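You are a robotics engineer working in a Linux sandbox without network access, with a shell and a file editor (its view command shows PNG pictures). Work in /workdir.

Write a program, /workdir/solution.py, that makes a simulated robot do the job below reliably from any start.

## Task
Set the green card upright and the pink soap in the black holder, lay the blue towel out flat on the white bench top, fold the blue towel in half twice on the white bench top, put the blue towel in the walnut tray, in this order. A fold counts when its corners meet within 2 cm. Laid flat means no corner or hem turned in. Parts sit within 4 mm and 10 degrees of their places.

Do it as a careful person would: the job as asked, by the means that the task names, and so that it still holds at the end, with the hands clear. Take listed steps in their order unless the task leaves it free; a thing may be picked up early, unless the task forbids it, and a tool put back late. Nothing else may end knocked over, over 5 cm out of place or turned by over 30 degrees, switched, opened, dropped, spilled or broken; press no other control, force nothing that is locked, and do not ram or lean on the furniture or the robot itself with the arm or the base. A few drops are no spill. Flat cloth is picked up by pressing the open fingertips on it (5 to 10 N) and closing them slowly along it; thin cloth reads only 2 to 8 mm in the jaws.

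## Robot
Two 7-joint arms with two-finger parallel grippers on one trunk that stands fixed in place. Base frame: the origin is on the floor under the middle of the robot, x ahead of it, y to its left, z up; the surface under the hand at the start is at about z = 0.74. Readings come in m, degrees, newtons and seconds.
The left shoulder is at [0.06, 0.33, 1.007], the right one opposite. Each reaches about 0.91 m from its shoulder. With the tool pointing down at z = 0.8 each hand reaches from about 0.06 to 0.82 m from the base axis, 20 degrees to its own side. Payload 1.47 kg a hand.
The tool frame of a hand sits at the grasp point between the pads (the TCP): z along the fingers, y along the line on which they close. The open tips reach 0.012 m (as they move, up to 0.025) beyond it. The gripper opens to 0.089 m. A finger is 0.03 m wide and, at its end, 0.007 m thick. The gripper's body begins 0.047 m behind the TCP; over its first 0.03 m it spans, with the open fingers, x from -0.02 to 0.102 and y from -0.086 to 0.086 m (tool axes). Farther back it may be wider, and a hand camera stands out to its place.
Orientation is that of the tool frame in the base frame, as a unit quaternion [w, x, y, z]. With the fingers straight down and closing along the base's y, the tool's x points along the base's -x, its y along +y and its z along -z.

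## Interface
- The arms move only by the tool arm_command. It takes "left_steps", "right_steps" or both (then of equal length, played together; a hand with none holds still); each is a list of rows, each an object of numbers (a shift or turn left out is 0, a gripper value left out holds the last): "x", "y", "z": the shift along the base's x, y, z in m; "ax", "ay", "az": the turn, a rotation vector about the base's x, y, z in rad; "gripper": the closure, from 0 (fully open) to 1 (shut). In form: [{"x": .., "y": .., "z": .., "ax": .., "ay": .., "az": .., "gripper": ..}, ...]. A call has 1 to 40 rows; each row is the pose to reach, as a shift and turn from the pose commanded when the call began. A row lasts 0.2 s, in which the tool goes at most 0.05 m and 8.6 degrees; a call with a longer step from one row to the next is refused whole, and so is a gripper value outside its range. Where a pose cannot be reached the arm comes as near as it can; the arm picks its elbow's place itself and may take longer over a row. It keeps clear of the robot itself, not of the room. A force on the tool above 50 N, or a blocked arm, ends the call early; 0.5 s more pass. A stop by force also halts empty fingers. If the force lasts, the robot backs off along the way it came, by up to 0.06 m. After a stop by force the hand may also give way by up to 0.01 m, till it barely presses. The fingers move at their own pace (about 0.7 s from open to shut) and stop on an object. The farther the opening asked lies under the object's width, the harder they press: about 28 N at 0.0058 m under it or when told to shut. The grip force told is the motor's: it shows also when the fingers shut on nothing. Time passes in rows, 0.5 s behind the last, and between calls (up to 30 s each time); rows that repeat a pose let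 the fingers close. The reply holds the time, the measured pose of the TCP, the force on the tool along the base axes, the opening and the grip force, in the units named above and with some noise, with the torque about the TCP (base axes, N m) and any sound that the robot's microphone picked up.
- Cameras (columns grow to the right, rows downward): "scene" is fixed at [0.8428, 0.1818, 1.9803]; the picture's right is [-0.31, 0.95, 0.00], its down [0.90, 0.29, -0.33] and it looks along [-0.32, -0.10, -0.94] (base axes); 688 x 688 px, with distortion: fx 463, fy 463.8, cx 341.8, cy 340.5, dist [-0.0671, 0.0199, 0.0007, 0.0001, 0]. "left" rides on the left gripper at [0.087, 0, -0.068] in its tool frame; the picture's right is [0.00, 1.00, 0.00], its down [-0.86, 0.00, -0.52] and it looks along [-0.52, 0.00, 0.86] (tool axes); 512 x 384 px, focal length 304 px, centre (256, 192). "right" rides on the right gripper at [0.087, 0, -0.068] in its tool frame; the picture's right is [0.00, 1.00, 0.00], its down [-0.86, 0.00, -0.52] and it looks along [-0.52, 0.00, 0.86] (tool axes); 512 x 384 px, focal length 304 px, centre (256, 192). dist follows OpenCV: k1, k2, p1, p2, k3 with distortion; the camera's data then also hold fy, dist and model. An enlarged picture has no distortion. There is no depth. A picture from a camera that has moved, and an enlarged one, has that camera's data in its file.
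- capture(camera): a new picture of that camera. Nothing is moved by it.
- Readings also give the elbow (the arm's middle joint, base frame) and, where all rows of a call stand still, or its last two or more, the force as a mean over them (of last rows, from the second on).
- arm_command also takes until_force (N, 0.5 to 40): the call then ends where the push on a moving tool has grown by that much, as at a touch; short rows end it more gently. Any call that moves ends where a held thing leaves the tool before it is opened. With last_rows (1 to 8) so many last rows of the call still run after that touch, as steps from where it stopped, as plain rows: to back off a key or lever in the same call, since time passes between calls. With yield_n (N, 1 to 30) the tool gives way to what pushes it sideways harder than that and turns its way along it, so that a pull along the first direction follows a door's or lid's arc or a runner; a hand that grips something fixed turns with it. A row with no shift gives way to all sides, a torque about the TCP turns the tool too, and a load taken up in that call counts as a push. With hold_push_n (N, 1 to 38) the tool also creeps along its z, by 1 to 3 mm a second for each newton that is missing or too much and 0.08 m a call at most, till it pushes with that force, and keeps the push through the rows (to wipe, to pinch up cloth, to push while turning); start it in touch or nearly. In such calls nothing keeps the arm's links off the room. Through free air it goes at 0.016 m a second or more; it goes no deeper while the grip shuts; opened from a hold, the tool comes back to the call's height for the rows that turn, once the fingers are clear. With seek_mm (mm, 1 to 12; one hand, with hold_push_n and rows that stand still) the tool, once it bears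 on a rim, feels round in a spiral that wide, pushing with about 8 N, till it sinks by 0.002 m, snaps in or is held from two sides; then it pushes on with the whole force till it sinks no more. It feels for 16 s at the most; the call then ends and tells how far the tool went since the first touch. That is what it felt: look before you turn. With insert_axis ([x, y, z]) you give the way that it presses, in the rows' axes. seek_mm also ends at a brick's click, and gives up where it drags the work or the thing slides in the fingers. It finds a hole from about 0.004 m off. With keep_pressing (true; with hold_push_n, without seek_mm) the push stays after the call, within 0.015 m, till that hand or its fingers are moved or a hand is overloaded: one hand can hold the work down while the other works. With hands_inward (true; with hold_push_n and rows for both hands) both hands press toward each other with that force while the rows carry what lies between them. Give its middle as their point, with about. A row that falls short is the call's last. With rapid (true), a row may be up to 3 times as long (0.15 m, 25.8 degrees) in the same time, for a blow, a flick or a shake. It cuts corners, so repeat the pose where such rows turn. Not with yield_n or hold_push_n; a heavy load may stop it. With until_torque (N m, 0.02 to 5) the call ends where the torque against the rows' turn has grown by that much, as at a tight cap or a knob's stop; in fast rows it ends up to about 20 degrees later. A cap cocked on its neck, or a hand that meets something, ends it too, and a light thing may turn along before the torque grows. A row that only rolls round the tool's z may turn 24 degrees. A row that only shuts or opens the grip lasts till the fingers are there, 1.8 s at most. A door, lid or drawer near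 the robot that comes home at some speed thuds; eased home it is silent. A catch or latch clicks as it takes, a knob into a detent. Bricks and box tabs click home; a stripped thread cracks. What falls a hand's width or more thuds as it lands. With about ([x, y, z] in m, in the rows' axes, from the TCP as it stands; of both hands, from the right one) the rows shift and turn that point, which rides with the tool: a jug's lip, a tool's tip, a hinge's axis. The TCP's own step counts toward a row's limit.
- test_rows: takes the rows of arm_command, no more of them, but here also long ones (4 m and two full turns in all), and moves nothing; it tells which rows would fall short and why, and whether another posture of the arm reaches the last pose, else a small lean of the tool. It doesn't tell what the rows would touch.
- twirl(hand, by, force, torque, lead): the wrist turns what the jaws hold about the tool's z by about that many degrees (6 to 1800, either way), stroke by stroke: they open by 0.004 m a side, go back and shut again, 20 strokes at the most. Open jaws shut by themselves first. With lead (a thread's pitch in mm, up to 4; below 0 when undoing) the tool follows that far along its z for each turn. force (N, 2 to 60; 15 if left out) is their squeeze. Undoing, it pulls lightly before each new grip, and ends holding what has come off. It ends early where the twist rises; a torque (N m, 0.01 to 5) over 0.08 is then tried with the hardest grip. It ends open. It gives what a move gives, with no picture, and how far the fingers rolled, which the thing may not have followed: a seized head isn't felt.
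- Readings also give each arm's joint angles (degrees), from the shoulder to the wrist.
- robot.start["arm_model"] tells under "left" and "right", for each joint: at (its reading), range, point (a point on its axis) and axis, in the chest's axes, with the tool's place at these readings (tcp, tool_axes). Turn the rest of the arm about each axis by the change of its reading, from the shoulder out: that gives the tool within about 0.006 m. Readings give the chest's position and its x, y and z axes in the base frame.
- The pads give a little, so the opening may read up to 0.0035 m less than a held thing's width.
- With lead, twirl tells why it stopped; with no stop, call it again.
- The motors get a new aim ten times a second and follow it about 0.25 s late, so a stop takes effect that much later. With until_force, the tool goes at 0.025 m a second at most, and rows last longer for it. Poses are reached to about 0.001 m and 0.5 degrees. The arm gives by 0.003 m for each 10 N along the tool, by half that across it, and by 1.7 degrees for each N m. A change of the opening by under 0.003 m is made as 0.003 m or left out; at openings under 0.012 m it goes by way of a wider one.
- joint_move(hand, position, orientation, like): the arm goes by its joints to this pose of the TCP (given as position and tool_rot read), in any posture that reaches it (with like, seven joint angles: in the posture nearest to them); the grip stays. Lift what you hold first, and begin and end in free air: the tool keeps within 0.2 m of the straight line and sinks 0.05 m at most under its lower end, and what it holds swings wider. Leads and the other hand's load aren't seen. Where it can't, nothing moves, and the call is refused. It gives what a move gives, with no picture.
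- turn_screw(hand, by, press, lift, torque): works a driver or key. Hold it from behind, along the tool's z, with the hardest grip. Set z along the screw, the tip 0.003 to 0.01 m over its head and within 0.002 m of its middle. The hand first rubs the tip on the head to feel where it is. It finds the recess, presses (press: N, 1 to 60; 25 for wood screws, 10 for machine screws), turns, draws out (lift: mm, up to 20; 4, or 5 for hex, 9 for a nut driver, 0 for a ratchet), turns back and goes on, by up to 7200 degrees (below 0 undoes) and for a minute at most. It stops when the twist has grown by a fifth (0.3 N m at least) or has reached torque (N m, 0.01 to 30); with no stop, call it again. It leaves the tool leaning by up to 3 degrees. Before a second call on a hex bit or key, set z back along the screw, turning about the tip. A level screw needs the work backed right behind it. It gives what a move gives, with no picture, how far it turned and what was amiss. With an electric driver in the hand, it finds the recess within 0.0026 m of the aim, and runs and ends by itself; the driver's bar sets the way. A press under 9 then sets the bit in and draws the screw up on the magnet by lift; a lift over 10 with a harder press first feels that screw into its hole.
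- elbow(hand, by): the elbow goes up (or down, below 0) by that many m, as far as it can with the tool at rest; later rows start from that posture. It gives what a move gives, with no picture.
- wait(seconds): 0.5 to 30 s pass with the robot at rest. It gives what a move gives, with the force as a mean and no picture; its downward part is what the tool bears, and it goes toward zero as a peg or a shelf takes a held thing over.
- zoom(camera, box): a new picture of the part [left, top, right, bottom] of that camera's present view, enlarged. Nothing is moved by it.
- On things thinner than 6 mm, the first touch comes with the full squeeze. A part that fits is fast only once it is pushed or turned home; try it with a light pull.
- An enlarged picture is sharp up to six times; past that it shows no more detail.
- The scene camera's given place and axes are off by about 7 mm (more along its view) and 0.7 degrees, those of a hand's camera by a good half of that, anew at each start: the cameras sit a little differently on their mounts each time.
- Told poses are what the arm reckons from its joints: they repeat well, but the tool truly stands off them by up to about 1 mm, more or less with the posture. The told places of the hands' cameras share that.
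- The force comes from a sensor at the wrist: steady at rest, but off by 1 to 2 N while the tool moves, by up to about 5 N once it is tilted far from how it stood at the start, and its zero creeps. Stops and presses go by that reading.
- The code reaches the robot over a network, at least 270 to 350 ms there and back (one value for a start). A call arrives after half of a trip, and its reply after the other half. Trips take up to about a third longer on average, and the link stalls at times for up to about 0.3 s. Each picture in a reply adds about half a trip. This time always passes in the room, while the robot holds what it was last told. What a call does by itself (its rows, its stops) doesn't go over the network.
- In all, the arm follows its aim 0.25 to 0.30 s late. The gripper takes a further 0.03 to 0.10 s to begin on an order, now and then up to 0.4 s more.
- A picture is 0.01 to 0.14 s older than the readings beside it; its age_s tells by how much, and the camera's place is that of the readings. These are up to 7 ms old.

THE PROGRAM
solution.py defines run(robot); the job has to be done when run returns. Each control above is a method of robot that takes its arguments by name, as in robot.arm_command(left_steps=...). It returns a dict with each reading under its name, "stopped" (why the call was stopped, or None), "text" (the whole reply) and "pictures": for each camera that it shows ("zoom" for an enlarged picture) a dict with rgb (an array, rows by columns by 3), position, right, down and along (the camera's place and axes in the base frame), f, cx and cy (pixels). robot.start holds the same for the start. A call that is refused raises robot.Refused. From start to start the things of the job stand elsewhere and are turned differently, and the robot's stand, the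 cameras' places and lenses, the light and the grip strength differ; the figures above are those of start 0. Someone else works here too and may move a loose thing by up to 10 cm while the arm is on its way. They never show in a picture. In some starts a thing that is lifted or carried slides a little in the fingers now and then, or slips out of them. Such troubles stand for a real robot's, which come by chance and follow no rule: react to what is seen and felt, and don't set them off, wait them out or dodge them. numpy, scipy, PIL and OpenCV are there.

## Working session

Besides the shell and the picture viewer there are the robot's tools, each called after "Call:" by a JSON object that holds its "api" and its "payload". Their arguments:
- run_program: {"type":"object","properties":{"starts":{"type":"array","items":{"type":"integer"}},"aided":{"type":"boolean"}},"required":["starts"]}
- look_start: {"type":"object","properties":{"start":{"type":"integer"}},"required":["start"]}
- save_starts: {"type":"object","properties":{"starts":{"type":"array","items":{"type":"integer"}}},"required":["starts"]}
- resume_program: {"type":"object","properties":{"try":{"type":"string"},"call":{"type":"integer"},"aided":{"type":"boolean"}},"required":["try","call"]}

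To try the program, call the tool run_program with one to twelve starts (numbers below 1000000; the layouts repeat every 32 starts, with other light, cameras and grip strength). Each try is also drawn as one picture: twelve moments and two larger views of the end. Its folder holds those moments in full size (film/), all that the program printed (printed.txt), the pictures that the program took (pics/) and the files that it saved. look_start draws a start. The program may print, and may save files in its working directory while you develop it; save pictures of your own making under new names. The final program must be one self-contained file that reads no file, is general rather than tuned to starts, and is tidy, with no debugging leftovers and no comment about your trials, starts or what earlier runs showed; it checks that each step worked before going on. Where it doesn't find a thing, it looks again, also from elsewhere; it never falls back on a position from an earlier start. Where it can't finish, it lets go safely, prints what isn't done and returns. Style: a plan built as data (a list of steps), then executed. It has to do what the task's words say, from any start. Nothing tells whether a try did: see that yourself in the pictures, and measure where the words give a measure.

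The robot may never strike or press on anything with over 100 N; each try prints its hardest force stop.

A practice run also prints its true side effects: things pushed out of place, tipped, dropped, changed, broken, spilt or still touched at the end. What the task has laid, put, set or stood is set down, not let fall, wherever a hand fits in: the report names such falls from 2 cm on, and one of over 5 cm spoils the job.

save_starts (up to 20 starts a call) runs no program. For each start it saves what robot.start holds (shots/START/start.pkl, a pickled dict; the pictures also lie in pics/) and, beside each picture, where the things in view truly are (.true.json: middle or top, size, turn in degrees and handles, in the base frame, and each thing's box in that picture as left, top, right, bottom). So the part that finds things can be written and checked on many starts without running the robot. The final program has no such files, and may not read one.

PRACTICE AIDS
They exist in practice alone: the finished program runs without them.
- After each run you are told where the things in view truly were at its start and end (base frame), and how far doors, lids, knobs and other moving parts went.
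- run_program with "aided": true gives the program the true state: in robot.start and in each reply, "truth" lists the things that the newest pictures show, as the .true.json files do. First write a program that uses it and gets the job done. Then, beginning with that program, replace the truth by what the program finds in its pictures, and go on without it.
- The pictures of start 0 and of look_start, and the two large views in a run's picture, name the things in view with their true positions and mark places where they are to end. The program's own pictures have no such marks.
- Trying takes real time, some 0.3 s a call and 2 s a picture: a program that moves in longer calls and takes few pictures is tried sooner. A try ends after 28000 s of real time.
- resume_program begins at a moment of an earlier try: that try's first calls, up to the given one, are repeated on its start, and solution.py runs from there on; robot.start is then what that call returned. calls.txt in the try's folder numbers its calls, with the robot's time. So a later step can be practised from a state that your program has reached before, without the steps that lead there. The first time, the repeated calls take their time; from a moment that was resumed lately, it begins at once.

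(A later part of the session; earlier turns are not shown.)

```bash
cd /workdir; cat src/h_cloth.py
```

```text
# ---------------------------------------------------------------- handling cloth

SIDE = {"left": 1, "right": -1}


class Room:
    """The free part of the bench."""

    def __init__(self, station):
        self.bench = station.bench
        self.shoulders = {h: chain.shoulder[:2] for h, chain in station.rig.chain.items()}
        self.grid = grid = Grid(self.bench.low - 0.4, self.bench.high + 0.3, 0.004)
        cells = np.insert(grid.places(np.ones(grid.shape, bool)), 2, TOP, axis=1)
        clutter = KDTree(np.vstack([station.clutter, (9, 9)])).query(cells[:, :2], distance_upper_bound=0.02)[0] < 0.01
        holder, tray = (np.all(np.abs(station.where(shape).inward(cells)[:, :2]) < shape.size[:2] / 2 + extra, axis=1)
                        for shape, extra in ((HOLDER, 0.006), (TRAY, 0.0)))
        self.space, self.headroom = self.distances(clutter | holder | tray), self.distances(clutter | holder)

    def distances(self, taken):
        taken = ndimage.binary_fill_holes(taken.reshape(self.grid.shape))
        return (ndimage.distance_transform_edt(~taken) - ndimage.distance_transform_edt(taken)) * self.grid.cell

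    def apart(self, places):
        """How far the arms, seen from above, keep from each other with the hands at these places."""
        gaps = []
        for hand in HANDS:
            arm, point = places[hand] - self.shoulders[hand], places[other(hand)] - self.shoulders[hand]
            share = np.clip(np.sum(arm * point, 1) / np.sum(arm * arm, 1), 0.0, 1.0)
            crossed = (SIDE[hand] * (arm[:, 0] * point[:, 1] - arm[:, 1] * point[:, 0]) > 0) & (share < 1)
            gaps.append(np.linalg.norm(point - share[:, None] * arm, axis=1) * np.where(crossed, -1, 1))
        return np.min(gaps, axis=0)

    def site(self, length, widths, reaches, pairs=(), yaws=range(-45, 46, 5), overhang=0.0, bare=()):
        """The best place for a patch of cloth with these widths along its length, after its cost.

        Each of `reaches` is a hand, a point of the patch and how far from the shoulder that may lie at most;
        each of `pairs` gives points at which the two hands have to be at once. The back end may overhang the bench.
        Where `bare` is given, only these points have to lie on the bare bench, and the rest may lie over the tray."""
        patch = np.array(list(product(np.linspace(-0.5, 0.5, 13), repeat=2)))
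        patch *= np.column_stack([np.full(len(patch), length), np.interp(patch[:, 0], np.linspace(-0.5, 0.5, len(widths)), widths)])
        centres = self.bench.low + np.array(list(product(np.arange(0.08, 0.42, 0.01), np.arange(0.3, 1.05, 0.01))))
        centres = centres[self.grid.read(self.space, centres) > 0.4 * self.grid.read(self.space, centres).max()]
        options = []
        for yaw in yaws:
            axes = turn(UP * math.radians(yaw))[:2, :2]
            points = centres[:, None] + patch @ axes.T
            space = self.grid.read(self.space, points).min(1)
            margin = self.bench.margin(points[:, patch[:, 0] >= overhang - length / 2]).min(1)
            cost = 3 * np.maximum(0.06 - space, 0) + 0.002 * abs(wrap(yaw, 180)) + 4 * np.maximum(0.29 - points[..., 0].min(1), 0)
            if bare:
                space = self.grid.read(self.headroom, points).min(1) - 0.01
            for point in bare:
                space = np.minimum(space, self.grid.read(self.space, centres + axes @ point) - 0.06)
                margin = np.minimum(margin, self.bench.margin(centres + axes @ point) - 0.05)
            cost += (100 * np.maximum(0.008 - space, 0) + 400 * np.maximum(-0.01 - space, 0)
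                     + 100 * np.maximum(0.015 - margin, 0) + 3 * np.maximum(0.05 - margin, 0))
            for hand, point, limit in reaches:
                reach = np.linalg.norm(centres + axes @ point - self.shoulders[hand], axis=1)
                cost += 2 * np.maximum(reach - limit + 0.1, 0) + 25 * np.abs(reach - np.clip(reach, 0.29, limit))
            for pair in pairs:
                cost += 15 * np.maximum(0.2 - self.apart({h: centres + axes @ point for h, point in pair.items()}), 0)
            options.append((cost.min(), yaw, centres[cost.argmin()]))
        cost, yaw, centre = min(options, key=lambda option: option[0])
        return cost, Frame.level(at_height(centre, TOP), yaw)


class Pinch:
    """Where and how cloth is taken. The fingers close across `hem`, which points from the grip along the held edge.

    The hand shifts by `sweep` while they close, so that one finger can stand still."""

    def __init__(self, place, hem, opening=0.05, force=8.0, tilt=(0.0, 0.0), height=0.008, sweep=(0.0, 0.0)):
        self.place, self.hem, self.tilt, self.sweep = (np.array(v, float) for v in (place, hem, tilt, sweep))
        self.opening, self.force, self.height = opening, force, height

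    @classmethod
    def at(cls, corner, along):
        """Across the one of a corner's hems that runs nearest to `along`."""
        hem, side = sorted(corner.edges, key=lambda edge: -edge @ along)
        return cls(corner.tip + 0.019 * hem + 0.021 * side, hem)


class Cloth:
    """Sees, pinches, carries and lays the towel."""

    def __init__(self, station):
        self.station, self.rig, self.eyes = station, station.rig, station.eyes
        self.holding = station.pinching
        self.centre, self.yaw = None, 0.0
        self.tray_slid = self.layered = False

    def make_room(self, points, wanted):
        """Slides the tray a little aside, but only once, where it is nearer to these points than is wanted. Returns whether."""
        tray = self.station.where(TRAY)
        local = tray.inward(np.insert(points, 2, TOP, axis=1))[:, :2]
        way, room = -np.sign(local[:, 1].mean()) * tray.axes[:, 1], Room(self.station)
        log('  tray gap', np.linalg.norm(np.maximum(np.abs(local) - TRAY.size[:2] / 2, 0), axis=1).min())  # DEV
        if (self.tray_slid or np.linalg.norm(np.maximum(np.abs(local) - TRAY.size[:2] / 2, 0), axis=1).min() > wanted
                or room.grid.read(room.headroom, TRAY.points(tray) + 0.04 * way).min() < 0.005):
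            return False

        def fingers():
            return Pinch((self.station.where(TRAY).origin + 0.065 * way)[:2], way[:2], 0.07, height=0.005)

        _, facing, hand = min((*self.approach(h, fingers()), h) for h in HANDS)
        self.hover({hand: fingers()}, {hand: facing})
        self.station.look_again(TRAY)
        pose = self.pose_for(hand, fingers(), facing)
        self.rig.go({hand: [pose.but(UP * 0.03)]})
        if not self.rig.move({hand: [pose]}, 0.025, until_force=4):
            self.tray_slid = True
            self.rig.go({hand: [self.rig.leaning(hand, pose.but(shift * way), way[:2]) for shift in (0.06, 0.045)]}, 0.04)
        self.rig.rise([hand], TOP + 0.14)
        self.station.survey()
        return True

    def park(self, but=(), back=0.0):
        self.station.park([h for h in HANDS if h not in self.holding and h not in but], back)

    def look(self, z=TOP + 0.005):
        """The towel's silhouette in the scene camera, with the free hands out of the way."""
        self.park()
        for _ in range(3):
            if self.centre is None:
                self.centre = self.find()
            view = self.eyes.look("scene", self.station.level_points(self.centre - 0.27, self.centre + 0.27, 2))
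            outline = Outline(view, self.centre, 0.36, z)
            dev_outline(self, view, outline)  # DEV
            if outline.area < 0.008:
                self.centre = None
                continue
            self.centre = (outline.border.min(0) + outline.border.max(0)) / 2
            if view.inside(view.project(np.insert(outline.border, 2, TOP, axis=1)), 3).mean() > 0.97:
                break
        if self.centre is None:
            raise Trouble("the blue towel is not to be seen")
        self.station.heap = outline.points[::9]
        return outline

    def sheet(self, z):
        """The silhouette of the flat or folded towel, and its corners."""
        outline = self.look(z)
        corners = outline.sheet(self.yaw)
        self.yaw = angle_of(corners[2].tip + corners[3].tip - corners[0].tip - corners[1].tip)
        return outline, corners

    def find(self):
        bench = self.station.bench
        for back in (0.0, 0.1):
            self.park(back=back)
            outline = Outline(self.eyes.look("scene"), (bench.low + bench.high) / 2, 0.72)
            if outline.area > 0.008:
                return outline.points.mean(0)
        raise Trouble("the blue towel is not to be seen")

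    def pose_for(self, hand, pinch, facing):
        """The open fingertips just over the cloth, both equally high unless the pinch has a tilt."""
        pose = Pose(at_height(pinch.place, TOP + pinch.height), angle_of(pinch.hem) + facing, pinch.tilt, pinch.opening)
        pose = self.rig.leaning(hand, pose, pinch.hem)
        return pose.but(UP * 0.012 * abs(pose.axes[2, 0]), opening=pinch.opening)

    def passable(self, hand, pose):
        """The pose, leaning as the arm needs it and raised over what stands on the bench."""
        obstacles = self.station.obstacles()
        for lift in np.arange(0.0, 0.06, 0.004):
            raised = self.rig.leaning(hand, pose.but(UP * lift))
            if raised.clearance(obstacles, 0.05) > 0.008:
                break
        if lift: log('  raised', hand, lift)  # DEV
        return raised

    def effort(self, hand, pose):
        roll = abs(self.rig.roll(hand, pose))
        return (roll / 180 + 0.3 * max(roll - 160, 0) + 10 * (roll > 172) + (np.linalg.norm(pose.lean) / 14) ** 2
                + 2000 * self.rig.chain[hand].overreach(pose.position, pose.lean))

    def approach(self, hand, pinch):
        """The better way round for the hand at a pinch, after its cost; above 10 it is not to be had."""
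        options, obstacles = [], self.station.obstacles()
        for facing in (180, 0):
            pose = self.pose_for(hand, pinch, facing)
            cost = (self.effort(hand, pose) + (facing == 0) + 1500 * max(0.008 - pose.clearance(obstacles, pinch.opening), 0)
                    + 500 * max(0.022 - self.station.bench.margin(pinch.place), 0))
            options.append((cost + (self.hindrance({hand: pose}) if other(hand) in self.holding else 0.0), facing))
        return min(options)

    def hindrance(self, poses):
        """What it costs that the arms come close to each other at these poses, or over them."""
        return 250 * max(0.05 - min(self.rig.gap({h: pose.but(UP * z) for h, pose in poses.items()}) for z in (0.0, 0.11)), 0)

    def crowding(self, pinches):
        return self.hindrance({h: self.pose_for(h, pinch, self.approach(h, pinch)[1]) for h, pinch in pinches.items()})

    def close_look(self, hand, corner, z=TOP + 0.005, within=0.035):
        """A corner as the hand's camera shows it, or None where it is not near its expected place."""
        view = self.eyes.look(hand, self.station.level_points(corner.tip - within - 0.04, corner.tip + within + 0.04, 2))
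        outline = Outline(view, corner.tip, within + 0.065, z)
        near = [c for c in outline.corners if np.linalg.norm(c.tip - corner.tip) < within and c.inward @ corner.inward > 0.85]
        dev_corner(self, hand, view, outline, corner, near)  # DEV
        return near[0] if near else None

    def close_looks(self, corners, hands, z, within=0.035, needed=None):
        """Two corners as these hands' cameras show them; one that is not seen has moved with the other."""
        seen = {h: self.close_look(h, corner, z, within) if h in hands else None for h, corner in corners.items()}
        if not (seen[needed] if needed else any(seen.values())):
            raise Trouble("a corner of the towel is not where it was")
        return {h: seen[h] or corner.moved(seen[other(h)].tip - corners[other(h)].tip) for h, corner in corners.items()}

    def layers(self, camera, corner, z):
        """At a corner of the folded towel: the tip of the top layer, and the tips that stand out furthest."""
        middle = corner.tip + 0.025 * corner.inward
        view = self.eyes.look(camera, self.station.level_points(middle - 0.075, middle + 0.075, 2))
        top, outer = Outline(view, middle, 0.1, z).layers(corner.inward)
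        top = top + (view.position[:2] - top) * (z - TOP) / 2.5 / (view.position[2] - z)   # it lies over the plane of the others
        dev_layers(self, camera, view, corner, z, top, outer)  # DEV
        return top, outer

    def hover(self, pinches, facings):
        self.park(but=pinches)
        self.rig.travel({h: self.pose_for(h, p, facings[h]).but(z=TOP + 0.1, opening=p.opening) for h, p in pinches.items()})

    def take_corners(self, corners, hems):
        """Hovers over corners, looks at them closely and pinches each across a hem. Returns them as last seen."""
        pinches = {h: Pinch.at(corner, hems[h]) for h, corner in corners.items()}
        facings = {h: self.approach(h, pinch)[1] for h, pinch in pinches.items()}
        self.hover(pinches, facings)
        closer = {h: self.close_look(h, corner) for h, corner in corners.items()}
        if not all(closer.values()):
            raise Trouble("a corner of the towel is not where it was")
        self.pinch({h: Pinch.at(corner, hems[h]) for h, corner in closer.items()}, facings)
        return closer

    def pinch(self, pinches, facings, feel=False):
        """Lowers the open fingertips, presses them on the cloth and closes them slowly."""
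        poses = {h: self.pose_for(h, pinch, facings[h]) for h, pinch in pinches.items()}
        above = {h: self.rig.leaning(h, pose.but(z=TOP + 0.06, opening=pose.opening)) for h, pose in poses.items()}
        self.rig.go({h: [above[h]] + [poses[h]] * (not feel) for h in poses}, 0.12)
        if feel:
            self.rig.move({h: [pose] for h, pose in poses.items()}, 0.025, until_force=3)
        shares = np.r_[np.zeros(4), np.linspace(0, 1, 10 if any(p.sweep.any() for p in pinches.values()) else 4)[1:]]
        rows = {h: [self.rig.pose(h).but(at_height(p.sweep * min(1.1 * share, 1), 0.0), opening=p.opening * (1 - share))
                    for share in shares] for h, p in pinches.items()}
        self.holding.update(facings)
        self.rig.play(rows, hold_push_n=max(p.force for p in pinches.values()))
        show(self.rig, 'pinched lean %s' % [round(np.linalg.norm(p.lean)) for p in poses.values()])  # DEV
        self.check_grips()

    def walk(self, hand, pinch, facing, step):
        """Presses the open fingertips on the top layer and moves it by a step, first with one finger, then with the other."""
        pose, shares = self.pose_for(hand, pinch, facing), np.r_[np.zeros(3), np.linspace(0, 1, 11), 1.0]
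        self.rig.go({hand: [pose.but(UP * 0.04, opening=pose.opening), pose]}, 0.12)
        self.rig.play({hand: [pose.but(at_height(step * share, 0.0), opening=pinch.opening - np.linalg.norm(step) * (1 - abs(1 - 2 * share)))
                              for share in shares]}, hold_push_n=pinch.force)
        self.rig.rise([hand], TOP + 0.1, 0.1)

    def empty_hands(self):
        return [h for h in self.holding if self.rig.opening(h) < 0.0018]

    def check_grips(self):
        if self.empty_hands():
            raise Trouble("the fingers hold no cloth")

    def let_go(self, hands):
        self.leave({h: [self.rig.pose(h).but(opening=0.05)] * 2 for h in hands})

    def leave(self, paths):
        """Opens the hands along these paths and lifts them."""
        if paths:
            self.rig.play(self.rig.sample(paths, 0.048))
            for hand in paths:
                self.holding.pop(hand, None)
            self.rig.rise(paths, TOP + 0.14)

    def unpinch(self, pinches):
        """Lets go the way the cloth was taken."""
        self.leave({h: [self.rig.pose(h).but(at_height(-share * p.sweep, 0.0), opening=p.opening - 2 * (1 - share) * np.linalg.norm(p.sweep))
                        for share in (0.25, 0.5, 0.75, 1.0, 1.0, 1.0)] for h, p in pinches.items()})

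    def sweep_off(self, ways):
        """Lets go of an edge, and strokes it flat along each hand's way with the rear fingertip just over the cloth."""
        paths = {h: [] for h in ways}
        for (hand, way), reach in product(ways.items(), (0.02, 0.062)):
            pose = self.passable(hand, self.rig.pose(hand).but(reach * way, z=TOP + 0.008, lean=(0.0, 0.0)))
            paths[hand].append(pose.but(UP * (np.abs(pose.axes[2, :2]) @ (0.012, 0.025)), opening=0.04))
        self.leave(paths)

    def put_down(self):
        """Lowers whatever cloth is held onto free bench and lets go of it."""
        self.let_go(self.empty_hands())
        for twist in (0, 0, 90):
            if not self.holding or self.edge()[0][2] < TOP + 0.05 and self.station.bench.margin(self.edge()[0]) > 0.02:
                break
            try:
                self.park()
                site = Room(self.station).site(0.34, [0.3], [(h, (0.1, SIDE[h] * 0.1), 0.66) for h in self.holding])[1]
                self.rig.rise(self.holding, TOP + 0.11)
                self.rig.raise_elbows(self.holding)
                self.centre = site.origin[:2]
                self.carry(site, [(-0.05, 0.35), (0.1, 0.035)], 0.2 * (len(self.holding) - 1), twist)
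            except Trouble:
                self.let_go(self.empty_hands() or list(self.holding)[1:])
        self.let_go(self.holding)

    def edge(self):
        """The middle, direction and span of what the hands hold."""
        places = [self.rig.position(h) for h in HANDS if h in self.holding]
        line = places[0] - places[-1]
        return np.mean(places, 0), wrap(angle_of(line) - 90), np.linalg.norm(line[:2])

    def path(self, stops, twist=0.0):
        """The holding hands' poses through these stops: each a middle, a direction and a span of the held edge."""
        middle, yaw, span = self.edge()
        last, line = np.r_[middle, yaw if len(self.holding) == 2 else stops[0][1], span], []
        for index, (middle, yaw, span) in enumerate(stops):
            stop = np.r_[middle, yaw, span]
            count = math.ceil(max(np.linalg.norm((stop - last)[:3]) / 0.085, abs(stop[3] - last[3]) / 20, 1))
            line += [(last + share * (stop - last), (1 - share) * (index == 0)) for share in np.linspace(0, 1, count + 1)[1:]]
            last = stop
        paths = {}
        for hand, facing in self.holding.items():
            places = [stop[:3] + at_height(SIDE[hand] * stop[4] / 2 * across(direction(stop[3])), 0.0) for stop, _ in line]
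            azimuths = np.array([self.rig.chain[hand].azimuth(place) for place in places])
            rolls = np.array([stop[3] for stop, _ in line]) - 90 * SIDE[hand] + facing + twist - azimuths
            rolls = np.unwrap(np.r_[self.rig.roll(hand, self.rig.pose(hand)), rolls], period=360)
            rolls = np.clip(rolls[1:] + (rolls[0] - rolls[1]) * np.array([lag for _, lag in line]), -160, 160)
            paths[hand] = [self.passable(hand, Pose(*pose)) for pose in zip(places, azimuths + rolls)]
        return paths

    def carry(self, site, stops, span=0.0, twist=0.0):
        """Takes the held edge along a site's middle line, through stops given by their place along it and height."""
        for dodge in (0, 40, -40):
            paths = self.path([(site.outward((x, 0.0, z)), wrap(site.yaw, 180), span) for x, z in stops], twist + dodge)
            if min(self.rig.gap(dict(zip(paths, poses)), False) for poses in zip(*paths.values())) > 0.008:
                break
        self.rig.go(paths, 0.22)
        self.check_grips()

    def raise_grips(self, z=TOP + 0.11):
        self.rig.go({h: [self.rig.leaning(h, self.rig.pose(h).but(z=max(z, self.rig.position(h)[2])))] for h in self.holding}, 0.15)
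        self.rig.raise_elbows(self.holding)
        self.check_grips()

    def stretch(self, limit):
        """Draws the hands apart till the cloth is taut. Returns the span."""
        middle, yaw, _ = self.edge()
        stopped = self.rig.move(self.path([(middle, yaw, limit)]), 0.025, until_force=2)
        show(self.rig, f'stretched {self.edge()[2]:.3f}')  # DEV
        self.check_grips()
        return self.edge()[2] if stopped else limit
```

```bash
cd /workdir; cat src/g_parts.py; grep -n "def find" -A60 src/d_shape.py | head -120
```

```text
# ---------------------------------------------------------------- the card and the soap

class Part:
    """A thing that goes into the holder, and how it is handled."""

    def __init__(self, shape, seat, sink, leeway, grasp_height, turns, spare, slant):
        self.shape, self.seat, self.sink, self.leeway = shape, seat, sink, leeway
        self.grasp_height, self.turns, self.spare, self.slant = grasp_height, turns, spare, slant

    def width(self, turn_by):
        return self.shape.size[0 if turn_by % 180 else 1]


CARD_PART = Part(CARD, Holder.SLOT, sink=0.014, leeway=(0.0025, 0.004, 0.005), grasp_height=0.039,
                 turns=(0, 180), spare=0.02, slant=4.5)
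SOAP_PART = Part(SOAP, Holder.RECESS, sink=0.0055, leeway=(0.004, 0.008, 0.006), grasp_height=0.0035,
                 turns=(90, 270, 0, 180), spare=0.013, slant=30.0)


class Fitter:
    """Sets parts into the holder."""

    def __init__(self, station):
        self.station, self.rig, self.eyes = station, station.rig, station.eyes
        self.trued, self.depth_error, self.span = {}, 0.0, 0.0
        self.taken_from, self.off_middle = None, 0.0

    def choose_hand(self, part):
        if self.station.held:
            return next(iter(self.station.held))
        places = [self.station.where(shape).outward(UP * part.grasp_height) for shape in (part.shape, HOLDER)]
        return min(HANDS, key=lambda h: max(self.rig.chain[h].overreach(place, np.zeros(2)) for place in places))

    def awkwardness(self, hand, pose, opening, obstacles):
        roll = abs(self.rig.roll(hand, pose))
        return roll / 180 + 5 * (roll > 170) + 1000 * max(0.0, 0.006 - pose.clearance(obstacles, opening))

    def grasp(self, hand, part, frame):
        """The best pose in which to take a part, and by how much it is turned against the part."""
        obstacles = self.station.obstacles([part.shape]) if part.shape is SOAP else []
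        options = []
        for turn_by in part.turns:
            opening = part.width(turn_by) + part.spare
            pose = Pose(frame.outward(UP * part.grasp_height), frame.yaw + turn_by, opening=opening)
            line = direction(pose.heading)
            slant = np.clip(self.rig.leaning(hand, pose).lean @ across(line), -part.slant, part.slant)
            pose = self.rig.leaning(hand, pose.but(lean=slant * across(line), opening=opening), line)
            uneven = opening * abs(pose.axes[2, 1])
            cost = self.awkwardness(hand, pose, opening, obstacles) + 2 * (turn_by not in part.turns[:2]) + 500 * uneven
            options.append((cost, turn_by, pose.but(UP * max(0.0, uneven / 2 - 0.003), opening=opening)))
        return min(options, key=lambda option: option[:2])[1:]

    def take(self, hand, part, lift=0.03):
        """Grips and lifts a part. Returns whether this grasp will do for setting it in."""
        def hover(frame):
            height = max(frame.origin[2] + part.shape.size[2] + 0.03, TOP + 0.09)
            return self.grasp(hand, part, frame)[1].but(z=height, opening=0.075)

        frame = self.station.home_in(hand, part.shape, hover)
        (turn_by, pose), unloaded = self.grasp(hand, part, frame), self.rig.force(hand)[2]
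        above = pose.but(z=frame.origin[2] + part.shape.size[2] + 0.008, opening=pose.opening)
        self.rig.go({hand: self.rig.route(hand, above.but(z=self.rig.position(hand)[2], opening=pose.opening), 0) + [above]}, 0.12)
        if self.rig.move({hand: [pose]}, 0.025, until_force=6):
            raise Trouble(f"the fingers met something beside the {part.shape.name}")
        self.rig.play({hand: [pose.but(opening=part.width(turn_by) + gap) for gap in (0.009, 0.005)]
                       + [pose.but(opening=max(0.0, part.width(turn_by) - 0.008))] * 3})
        upright = Pose(UP * (pose.position[2] - frame.origin[2]), turn_by,
                       (pose.lean @ direction(pose.heading)) * direction(turn_by))
        self.station.held[hand], self.depth_error = (part.shape, upright.tool.inverse()), 0.0
        self.taken_from, self.span = (part, frame), part.width(turn_by)
        self.measure_grip(hand, part)
        if part.shape is SOAP:
            self.depth_error = self.station.held[hand][1].origin[2] - upright.tool.inverse().origin[2]
            self.station.held[hand] = part.shape, upright.tool.inverse()
        self.rig.go({hand: [pose.but(UP * min(lift, 0.016))] + [self.rig.leaning(hand, pose.but(UP * lift))] * 3}, 0.06)
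        log('  load', part.shape.name, round(unloaded - self.rig.force(hand)[2], 1), 'lean', pose.lean.round(), hand)  # DEV
        if unloaded - self.rig.force(hand)[2] > 1.5 and part.shape is CARD:
            self.press(hand, pose, 3.5)
            self.release(hand, part, frame)
            raise Trouble("the card does not come free of what it stands in")
        del self.station.things[part.shape]
        return turn_by in part.turns[:2]

    def lose(self, hand, part):
        """Opens the empty fingers and takes them up."""
        del self.station.held[hand]
        self.station.things.pop(part.shape, None)
        self.rig.grip({hand: part.width(0) + part.spare})
        self.rig.rise([hand], TOP + 0.11)
        raise Trouble(f"the {part.shape.name} is not in the hand")

    def measure_grip(self, hand, part):
        """Sees anew how a part sits between the fingers."""
        if self.rig.opening(hand) < self.span - 0.006:
            self.lose(hand, part)
        tool = self.rig.tool(hand)
        expected = tool @ self.station.held[hand][1]
        view = self.eyes.look(hand, part.shape.corners(expected, 0.012))
        if part.shape is SOAP:
            view.clear[:] = 1
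        frame, share = part.shape.fit(view, expected, part.shape.colour(view), (0.004, 0.004, 0.002, 0.02, 0.02, 0.005))
        log('in hand', share, (tool.inverse() @ frame).origin * 1000, np.degrees(turn_vector(expected.axes.T @ frame.axes)))  # DEV
        if not np.any(part.shape.colour(view) > 0.5):
            self.lose(hand, part)
        if share < 0.3:
            if part.shape is SOAP:
                self.put_back()
            raise Trouble(f"the {part.shape.name} does not sit well in the hand")
        self.station.held[hand] = part.shape, Frame(-UP * self.depth_error, np.eye(3)) @ tool.inverse() @ frame

    def holding_at(self, hand, frame):
        """The pose of the hand that puts the held part there."""
        return Pose.of(frame @ self.station.held[hand][1].inverse())

    def seat(self, hand, part, holder):
        """The held part's frame in its seat, the way round that suits the hand."""
        def cost(frame):
            pose = self.holding_at(hand, frame)
            return self.awkwardness(hand, pose, 0.0, []) + 2 * (part.shape is SOAP and direction(pose.heading) @ holder.axes[:2, 1] > 0)

        return min((holder @ Frame.level(part.seat, yaw) for yaw in (0, 180)), key=cost)

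    def press(self, hand, pose, force):
        """Goes slowly to just under a pose, or till the push has grown by that force. Returns how far above the pose it ends."""
        self.rig.move({hand: [pose.but(UP * -0.002)]}, 0.008, until_force=force)
        log('lowered', force, (self.rig.position(hand) - pose.position) * 1000, self.rig.force(hand), str(self.rig.state['stopped'])[:20])  # DEV
        return self.rig.position(hand)[2] - pose.position[2]

    def lower(self, hand, pose, height):
        """Lowers a held part, gently from that height above a pose on. Returns how far above the pose it ends."""
        now, start = self.rig.pose(hand), pose.but(UP * height)
        top = max(now.position[2], start.position[2])
        self.rig.go({hand: [now.but(z=top), start.but(z=top), start, start]}, 0.08)
        self.rig.go({hand: [start]})
        return self.press(hand, pose, 3.5)

    def insert_card(self, hand, seat):
        """Feels for the slot with one corner of the tilted card, then rights the card into it. Returns whether it went home."""
        def pose(end, y, z, tilt=8.0):
            corner = np.array([end * CARD.size[0] / 2, 0.0, 0.0])
            pivot = Frame(corner + (0.0, y, z), turn((0.0, math.radians(end * tilt), 0.0)))
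            return self.holding_at(hand, seat @ pivot @ Frame.level(-corner, 0))

        def strain(end):
            return self.rig.chain[hand].overreach(pose(end, 0.0, 0.0).position, pose(end, 0.0, 0.0).lean)

        near, sink = np.sign(self.station.held[hand][1].axes[0, 0]), CARD_PART.sink
        end = min((near, -near), key=strain)
        rim = sink + self.lower(hand, pose(end, 0.005, sink - 0.002), 0.02) - 0.002
        for y in 0.0008 * np.array([0, 1, -1, 2, -2, 3, -3, 4, -4]):
            if self.lower(hand, pose(end, y, rim - 0.005), 0.008) < 0.001:
                return any(self.press(hand, pose(end, y, rim - sink, 0.0), force) < 0.003 for force in (3.5, 9.0))
        return False

    def insert_soap(self, hand, seat):
        """Tries round the seat; where the soap's rounded edge is already past the rim, a push takes it home. Returns whether."""
        for offset in [(0, 0), (1, 0), (-1, 0), (0, 1), (0, -1), (1, 1), (-1, -1), (1, -1), (-1, 1)]:
            pose = self.holding_at(hand, seat @ Frame.level(at_height(offset, 0.0) * 0.0016, 0))
            left = self.lower(hand, pose, SOAP_PART.sink + 0.004)
            if left < 0.002 or left < SOAP_PART.sink and self.press(hand, pose, 10.0) < 0.003:
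                return True
        return False

    def release(self, hand, part, frame):
        pose, width = self.rig.pose(hand), self.rig.opening(hand)
        self.rig.play({hand: [pose.but(opening=width + share * part.spare) for share in (0.3, 0.6, 1.0, 1.0)]})
        del self.station.held[hand]
        self.station.things[part.shape] = frame
        self.rig.go({hand: [self.rig.leaning(hand, pose.but(z=TOP + 0.11))]}, 0.12)

    def set_down(self, hand, part, frame):
        pose = self.holding_at(hand, frame)
        self.rig.travel({hand: pose.but(UP * 0.03)}, TOP + 0.13)
        self.lower(hand, pose, part.sink + 0.001)
        self.release(hand, part, frame)

    def set_aside(self, hand, part):
        """Puts a held part down where the hand can take it from any side."""
        yaw = (self.rig.tool(hand) @ self.station.held[hand][1]).yaw
        self.set_down(hand, part, Frame.level(at_height(self.station.free_spots(hand, 0.1)[0], TOP), yaw))

    def put_back(self):
        """Returns a part that is still in a hand to where it was taken."""
        for hand in list(self.station.held):
            self.set_down(hand, *self.taken_from)

    def true_up(self, hand):
        """Corrects the hand camera's distance from the fingertips by what two opposite views of the holder disagree in."""
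        line = unit(Eyes.FINGERTIPS.mean(0) - self.eyes.mount[hand].origin)
        for _ in range(3):
            places, drifts = [], []
            for roll in (-80, 80) if self.rig.roll(hand, self.rig.pose(hand)) < 0 else (80, -80):
                def hover(at):
                    heading = self.rig.chain[hand].azimuth(at.origin) + roll
                    return self.rig.leaning(hand, Pose(at_height(at.origin, TOP + 0.11), heading, opening=MAX_OPENING))

                places.append(self.station.home_in(hand, HOLDER, hover).outward(Holder.RECESS))
                ray, shift = places[-1] - self.station.last_view.position, self.rig.tool(hand).axes @ line
                drifts.append(shift - ray * shift[2] / ray[2])
            gap, drift = places[1] - places[0], drifts[0] - drifts[1]
            distance = gap @ drift / (drift @ drift)
            log('true up', distance * 1000, (distance * drift - gap) * 1000)  # DEV
            if abs(distance) < 0.012 and np.linalg.norm(distance * drift - gap) < 0.004:
                self.eyes.offset[hand] = self.eyes.offset[hand] + distance * line
                self.trued[hand] = distance
                return

    def slide_card(self, hand):
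        """Shifts the card along the slot by as much as it was seen to be off."""
        seat = self.station.things[HOLDER] @ Frame.level(Holder.SLOT, 0)
        error, self.off_middle = self.off_middle * seat.axes[:, 0], 0.0
        self.take(hand, CARD_PART, lift=0.004)
        self.lower(hand, self.rig.pose(hand).but(-error - UP * 0.004), 0.004)
        self.release(hand, CARD_PART, seat)

    def place(self, part):
        if any(load is not part.shape for load, _ in self.station.held.values()):
            self.put_back()
        hand = self.choose_hand(part)
        if hand not in self.station.held:
            if hand not in self.trued:
                self.true_up(hand)
            if part.shape is CARD and self.in_holder(part):
                return self.slide_card(hand)
            if not self.take(hand, part):
                self.set_aside(hand, part)
                self.take(hand, part)
        insert = self.insert_card if part.shape is CARD else self.insert_soap
        for _ in range(2):
            holder = self.station.home_in(hand, HOLDER, lambda at: self.holding_at(hand, self.seat(hand, part, at)).but(z=TOP + 0.1))
            self.measure_grip(hand, part)
            dev_parts(self, hand, part, holder)  # DEV
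            seat = self.seat(hand, part, holder)
            if insert(hand, seat):
                return self.release(hand, part, seat)
            self.rig.go({hand: [self.rig.pose(hand).but(z=TOP + 0.1)]}, 0.08)
        raise Trouble(f"the {part.shape.name} does not go into the holder")

    def in_holder(self, part):
        return self.station.level(part.shape) == TOP + part.seat[2]

    def seated(self, part):
        """Whether a hand's camera shows the part in its seat."""
        station, hand = self.station, self.choose_hand(part)
        if station.held or not self.in_holder(part):
            return False

        def hover(holder):
            poses = [Pose(at_height(holder.outward(part.seat), TOP + 0.125), holder.yaw + turn_by, opening=MAX_OPENING)
                     for turn_by in (-90, -65, -115)]
            return self.rig.leaning(hand, next(p for p in poses if abs(self.rig.roll(hand, p)) < 168))

        seat = station.home_in(hand, HOLDER, hover) @ Frame.level(part.seat, 0)
        view = self.eyes.look(hand, part.shape.corners(seat, 0.02))
        shape, play = (SLOTTED_CARD, 0.02) if part.shape is CARD else (SUNK_SOAP, 0.003)
        frame, share = shape.fit(view, seat, shape.colour(view), (0.01, 0.003, 0.002, play, 0.03, 0.1))
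        middle = seat.inward(frame.outward(UP * shape.bounds[1, 2] / 2)) - UP * shape.bounds[1, 2] / 2
        middle[2] += 0.8 * self.trued.get(hand, 0.0)   # that correction holds for places, not for heights
        log('seated', part.shape.name, share, middle * 1000, frame.tilt, wrap(frame.yaw - seat.yaw))  # DEV
        if share < 0.5:
            del station.things[part.shape]
            return False
        station.things[part.shape] = Frame.level(at_height(frame.origin, seat.origin[2]), frame.yaw)
        self.off_middle = middle[0]
        return np.all(np.abs(middle) < part.leeway) and frame.tilt < 7.5 and abs(wrap(frame.yaw - seat.yaw)) < 7
129:    def find(self, view, z, bench, last=None):
130-        """The thing's frame where it shows in the picture, standing on the level z, or None."""
131-        colour = self.colour(view)
132-        guesses = [Frame.level(at_height(last.origin, z), last.yaw)] if last else []
133-        best, best_share = None, self.enough
134-        for guess in guesses + list(self.guesses(view, colour, z, bench)):
135-            frame, share = self.fit(view, guess, colour)
136-            share *= self.likeness(view, frame, colour)
137-            if share > best_share and bench.margin(frame.origin) > 0.02:
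138-                best, best_share = frame, share
139-        return best
140-
141-
142-class Hollow(Shape):
143-    """The floor of a hollow, as far as its rim lets it show."""
144-
145-    REACHES = (0.009, 0.006, 0.003, 0.002)
146-
147-    def outline(self, view, frame):
148-        eye, found = frame.inward(view.position), []
149-        for axis, side in product((0, 1), (0, 1)):
150-            normal = (2 * side - 1) * np.eye(3)[axis]
151-            line = np.linspace(*self.bounds, 24)[3:-3]
152-            line[:, axis] = self.bounds[side, axis]
153-            line[:, 2] = self.bounds[int((eye - line[0]) @ normal > 0), 2]
154-            found += [np.r_[point, normal] for point in line]
155-        return np.hsplit(np.array(found), 2)
156-
157-
158-class Holder(Shape):
159-    """A dark plate with a slot between two bars, and a pale recess with a rim."""
160-
161-    SLOT = np.array([0.0, 0.0322, 0.016])
162-    RECESS = np.array([0.0, -0.018, 0.016])
163-    FLOOR = Hollow("recess", [RECESS + [(-0.0286, -0.0186, 0.0), (0.0286, 0.0186, 0.006)]], None)
164-    REACHES = (0.008, 0.006, 0.004, 0.003, 0.002, 0.002)
165-
166-    def fit(self, view, frame, image, freedom=Shape.LEVEL):
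167-        frame, share = super().fit(view, frame, image, freedom)
168-        if share < self.enough or view.read(pinkness(view), frame.outward([self.RECESS]))[0] > 0.3:
169-            return frame, share
170-        closer, sharp = self.FLOOR.fit(view, frame, view.shade, freedom[:5] + (0.01,))
171-        return closer if sharp > np.clip(share, 0.45, 0.7) - 0.05 else frame, share
172-
173-    def in_recess(self, points):
174-        return np.all(np.abs(points[..., :2] - self.RECESS[:2]) < [0.028, 0.018], -1)
175-
176-    def pattern(self, xy):
177-        """1 where the holder is dark from above, 0 in the recess and around it."""
178-        return (np.all(np.abs(xy) < self.size[:2] / 2, -1) & ~self.in_recess(xy)).astype(np.float32)
179-
180-    def likeness(self, view, frame, colour):
181-        points = np.array(list(product(np.arange(-0.068, 0.07, 0.004), np.arange(-0.062, 0.064, 0.004), [self.RECESS[2]])))
182-        points, eye = points[view.read(view.clear, frame.outward(points)) > 0.99], frame.inward(view.position)
183-        if len(points) < 330:
184-            return 0.0
185-        pale = self.in_recess(points) & self.in_recess(points + (eye - points) * 0.006 / (eye[2] - self.RECESS[2]))
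186-        dark = np.any([ray_hits(eye, points, box) for box in self.boxes], 0) & ~pale
187-        return min(1.0, np.corrcoef(dark, view.read(colour, frame.outward(points)))[0, 1] / 0.78) ** 3
188-
189-    def guesses(self, view, colour, z, bench):
```

```bash
cd /workdir; cat src/e_outline.py; grep -n "def true_up" -B2 -A30 src/*.py | head -60
```

```text
# ---------------------------------------------------------------- the towel's silhouette

LENGTH, WIDTH = 0.44, 0.295


class Corner:
    """A corner of a silhouette, with the straight edges that leave it."""

    def __init__(self, tip, edges, lengths=(0.1, 0.1), blunt=0.0):
        self.tip, self.edges = np.array(tip, float), np.array(edges, float)
        self.lengths, self.blunt, self.covered = np.array(lengths), blunt, 0.0
        self.inward = unit(self.edges.sum(0))
        self.angle = math.degrees(math.acos(np.clip(self.edges[0] @ self.edges[1], -1.0, 1.0)))

    def moved(self, shift):
        return Corner(self.tip + shift, self.edges)

    @property
    def doubt(self):
        """Near 0 for a free corner of the cloth itself; above 2 for what is more likely made by a fold."""
        return (((self.angle - 90) / 11) ** 2 + (max(self.blunt - 0.002, 0) / 0.002) ** 2
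                + np.sum(np.maximum(0.045 - self.lengths, 0) / 0.012) + self.covered)


class Outline:
    """The silhouette of the blue cloth, seen from above."""

    STEP = 0.002

    def __init__(self, view, centre, half, z=TOP + 0.005):
        self.grid = grid = Grid(np.asarray(centre)[:2] - half, np.asarray(centre)[:2] + half, max(0.001, half / 280))
        blue, seen = grid.from_above(view, z, blueness(view))
        self.seen = seen & (grid.from_above(view, z, view.clear)[0] > 0)
        self.light = np.log(grid.from_above(view, z, view.colour[..., 2])[0] + 1.0)
        labels, count = ndimage.label(ndimage.binary_opening((cv2.GaussianBlur(blue, (0, 0), 0.7) > 0.5) & seen))
        sizes = np.bincount(labels.ravel(), minlength=2)[1:]
        self.mask = ndimage.binary_fill_holes(labels == np.argmax(sizes) + 1)
        self.area = self.mask.sum() * grid.cell ** 2
        self.points = grid.places(self.mask)[::7]
        self.border = self.trace() if self.area > 4e-4 else np.zeros((0, 2))

    def trace(self):
        contour = max(cv2.findContours(self.mask.astype(np.uint8), cv2.RETR_EXTERNAL, cv2.CHAIN_APPROX_NONE)[0], key=len)
        line = self.grid.place(contour[::1 if cv2.contourArea(contour, True) > 0 else -1, 0])
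        line = ndimage.gaussian_filter1d(line, 1.0, axis=0, mode="wrap")
        run = np.r_[0.0, np.cumsum(np.linalg.norm(np.diff(line, axis=0), axis=1))]
        return np.column_stack([np.interp(np.arange(0.0, run[-1], self.STEP), run, part) for part in line.T])

    @cached_property
    def known(self):
        """Which points of the border are the cloth's edge, and not that of something in front."""
        clear = ndimage.binary_erosion(self.seen, iterations=4).astype(np.float32)
        return self.grid.read(clear, self.border, order=0) > 0.5

    def edge(self, index, sense):
        """The straight stretch of border that leaves a point: a point on it, its direction and its length."""
        order = (index + sense * np.arange(2, min(250, len(self.border) // 2))) % len(self.border)
        points, count = self.border[order], 5
        while count < len(points) and self.known[order[count]]:
            chord = points[count] - points[0]
            if np.abs((points[:count] - points[0]) @ across(unit(chord))).max() > 0.0008 + 0.03 * np.linalg.norm(chord):
                break
            count += 1
        near = points[:min(max(count - 2, 4), 22)]
        way = np.linalg.svd(near - near.mean(0))[2][0]
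        return near.mean(0), way * np.sign(way @ (near[-1] - near[0])), (count + 1) * self.STEP

    def sheet(self, yaw):
        """The silhouette's four extreme corners, near left, near right, far right and far left as seen along `yaw`."""
        way = direction(yaw + wrap(cv2.minAreaRect(self.border.astype(np.float32))[2] - yaw, 90))
        tips = [self.border[np.argmax(self.border @ (x * way + y * across(way)))] for x, y in ((-1, 1), (-1, -1), (1, -1), (1, 1))]
        return [Corner(tip, (unit(tips[i - 3] - tip), unit(tips[i - 1] - tip))) for i, tip in enumerate(tips)]

    def steepness(self, blur):
        """By what share the brightness changes in a millimetre; it is high where one layer ends on another."""
        return ndimage.gaussian_gradient_magnitude(self.light, blur / self.grid.cell) * 0.001 / self.grid.cell

    @property
    def plain(self):
        """Whether no edge of a turned corner or a pleat runs across the top."""
        inner = ndimage.distance_transform_edt(self.mask) * self.grid.cell > 0.036
        return inner.any() and np.percentile(self.steepness(0.0012)[inner & self.seen], 99.5) < 0.03

    def layers(self, inward):
        """At the open corner of a pile: the tip of the top layer, and the tips that stand out furthest."""
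        reach = round(0.055 / self.grid.cell)
        cells = np.dstack(np.mgrid[-reach:reach + 1, -reach:reach + 1][::-1])
        depth = np.linalg.norm(cells, axis=2)
        wedge = ((cells @ inward >= 0.8 * depth) & (depth <= reach)).astype(np.float32)
        steep = self.steepness(0.0008)
        labels = ndimage.label(~self.mask | (steep > max(0.035, 4 * np.median(steep[self.mask]))), np.ones((3, 3)))[0]
        rough = ((labels > 0) & (np.bincount(labels.ravel())[labels] > 12)).astype(np.float32)
        smooth = self.grid.places(self.mask & (cv2.filter2D(rough, -1, wedge, borderType=cv2.BORDER_CONSTANT) < 3.5))
        if not len(smooth):
            raise Trouble("the top layer of the towel is not smooth")
        outer = [self.border[np.argmin(self.border @ direction(angle_of(inward) + swing))] for swing in (-25, 0, 25)]
        return smooth[np.argmin(smooth @ inward)], np.array(outer)

    @cached_property
    def corners(self):
        """The outward corners, the likeliest to be the cloth's own first."""
        if len(self.border) < 40:
            return []
        before, after = self.border - np.roll(self.border, 5, 0), np.roll(self.border, -5, 0) - self.border
        bend = np.degrees(np.arctan2(before[:, 0] * after[:, 1] - before[:, 1] * after[:, 0], np.sum(before * after, 1)))
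        inner = ndimage.binary_erosion(self.mask, iterations=round(0.006 / self.grid.cell))
        places, steep = self.grid.places(inner), self.steepness(0.0015)[inner]
        found = []
        for index in np.flatnonzero((bend > 40) & (bend == ndimage.maximum_filter1d(bend, 11, mode="wrap"))):
            if not self.known[(index + np.arange(-5, 6)) % len(bend)].all():
                continue
            (a, first, reach), (b, second, other_reach) = self.edge(index, 1), self.edge(index, -1)
            if abs(first @ second) > 0.87:
                continue
            tip = a + first * np.linalg.solve(np.column_stack([first, -second]), b - a)[0]
            corner = Corner(tip, (first, second), (reach, other_reach), np.linalg.norm(self.border - tip, axis=1).min())
            near = np.linalg.norm(places - tip, axis=1) < 0.048
            corner.covered = min(3.0, 30 * np.mean(steep[near] > 0.03)) if near.any() else 3.0
            found.append(corner)
        return sorted(found, key=lambda corner: corner.doubt)
src/g_parts.py-187-            self.set_down(hand, *self.taken_from)
src/g_parts.py-188-
src/g_parts.py:189:    def true_up(self, hand):
src/g_parts.py-190-        """Corrects the hand camera's distance from the fingertips by what two opposite views of the holder disagree in."""
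src/g_parts.py-191-        line = unit(Eyes.FINGERTIPS.mean(0) - self.eyes.mount[hand].origin)
src/g_parts.py-192-        for _ in range(3):
src/g_parts.py-193-            places, drifts = [], []
src/g_parts.py-194-            for roll in (-80, 80) if self.rig.roll(hand, self.rig.pose(hand)) < 0 else (80, -80):
src/g_parts.py-195-                def hover(at):
src/g_parts.py-196-                    heading = self.rig.chain[hand].azimuth(at.origin) + roll
src/g_parts.py-197-                    return self.rig.leaning(hand, Pose(at_height(at.origin, TOP + 0.11), heading, opening=MAX_OPENING))
src/g_parts.py-198-
src/g_parts.py-199-                places.append(self.station.home_in(hand, HOLDER, hover).outward(Holder.RECESS))
src/g_parts.py-200-                ray, shift = places[-1] - self.station.last_view.position, self.rig.tool(hand).axes @ line
src/g_parts.py-201-                drifts.append(shift - ray * shift[2] / ray[2])
src/g_parts.py-202-            gap, drift = places[1] - places[0], drifts[0] - drifts[1]
src/g_parts.py-203-            distance = gap @ drift / (drift @ drift)
src/g_parts.py-204-            log('true up', distance * 1000, (distance * drift - gap) * 1000)  # DEV
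src/g_parts.py-205-            if abs(distance) < 0.012 and np.linalg.norm(distance * drift - gap) < 0.004:
src/g_parts.py-206-                self.eyes.offset[hand] = self.eyes.offset[hand] + distance * line
src/g_parts.py-207-                self.trued[hand] = distance
src/g_parts.py-208-                return
src/g_parts.py-209-
src/g_parts.py-210-    def slide_card(self, hand):
src/g_parts.py-211-        """Shifts the card along the slot by as much as it was seen to be off."""
src/g_parts.py-212-        seat = self.station.things[HOLDER] @ Frame.level(Holder.SLOT, 0)
src/g_parts.py-213-        error, self.off_middle = self.off_middle * seat.axes[:, 0], 0.0
src/g_parts.py-214-        self.take(hand, CARD_PART, lift=0.004)
src/g_parts.py-215-        self.lower(hand, self.rig.pose(hand).but(-error - UP * 0.004), 0.004)
src/g_parts.py-216-        self.release(hand, CARD_PART, seat)
src/g_parts.py-217-
src/g_parts.py-218-    def place(self, part):
src/g_parts.py-219-        if any(load is not part.shape for load, _ in self.station.held.values()):
```

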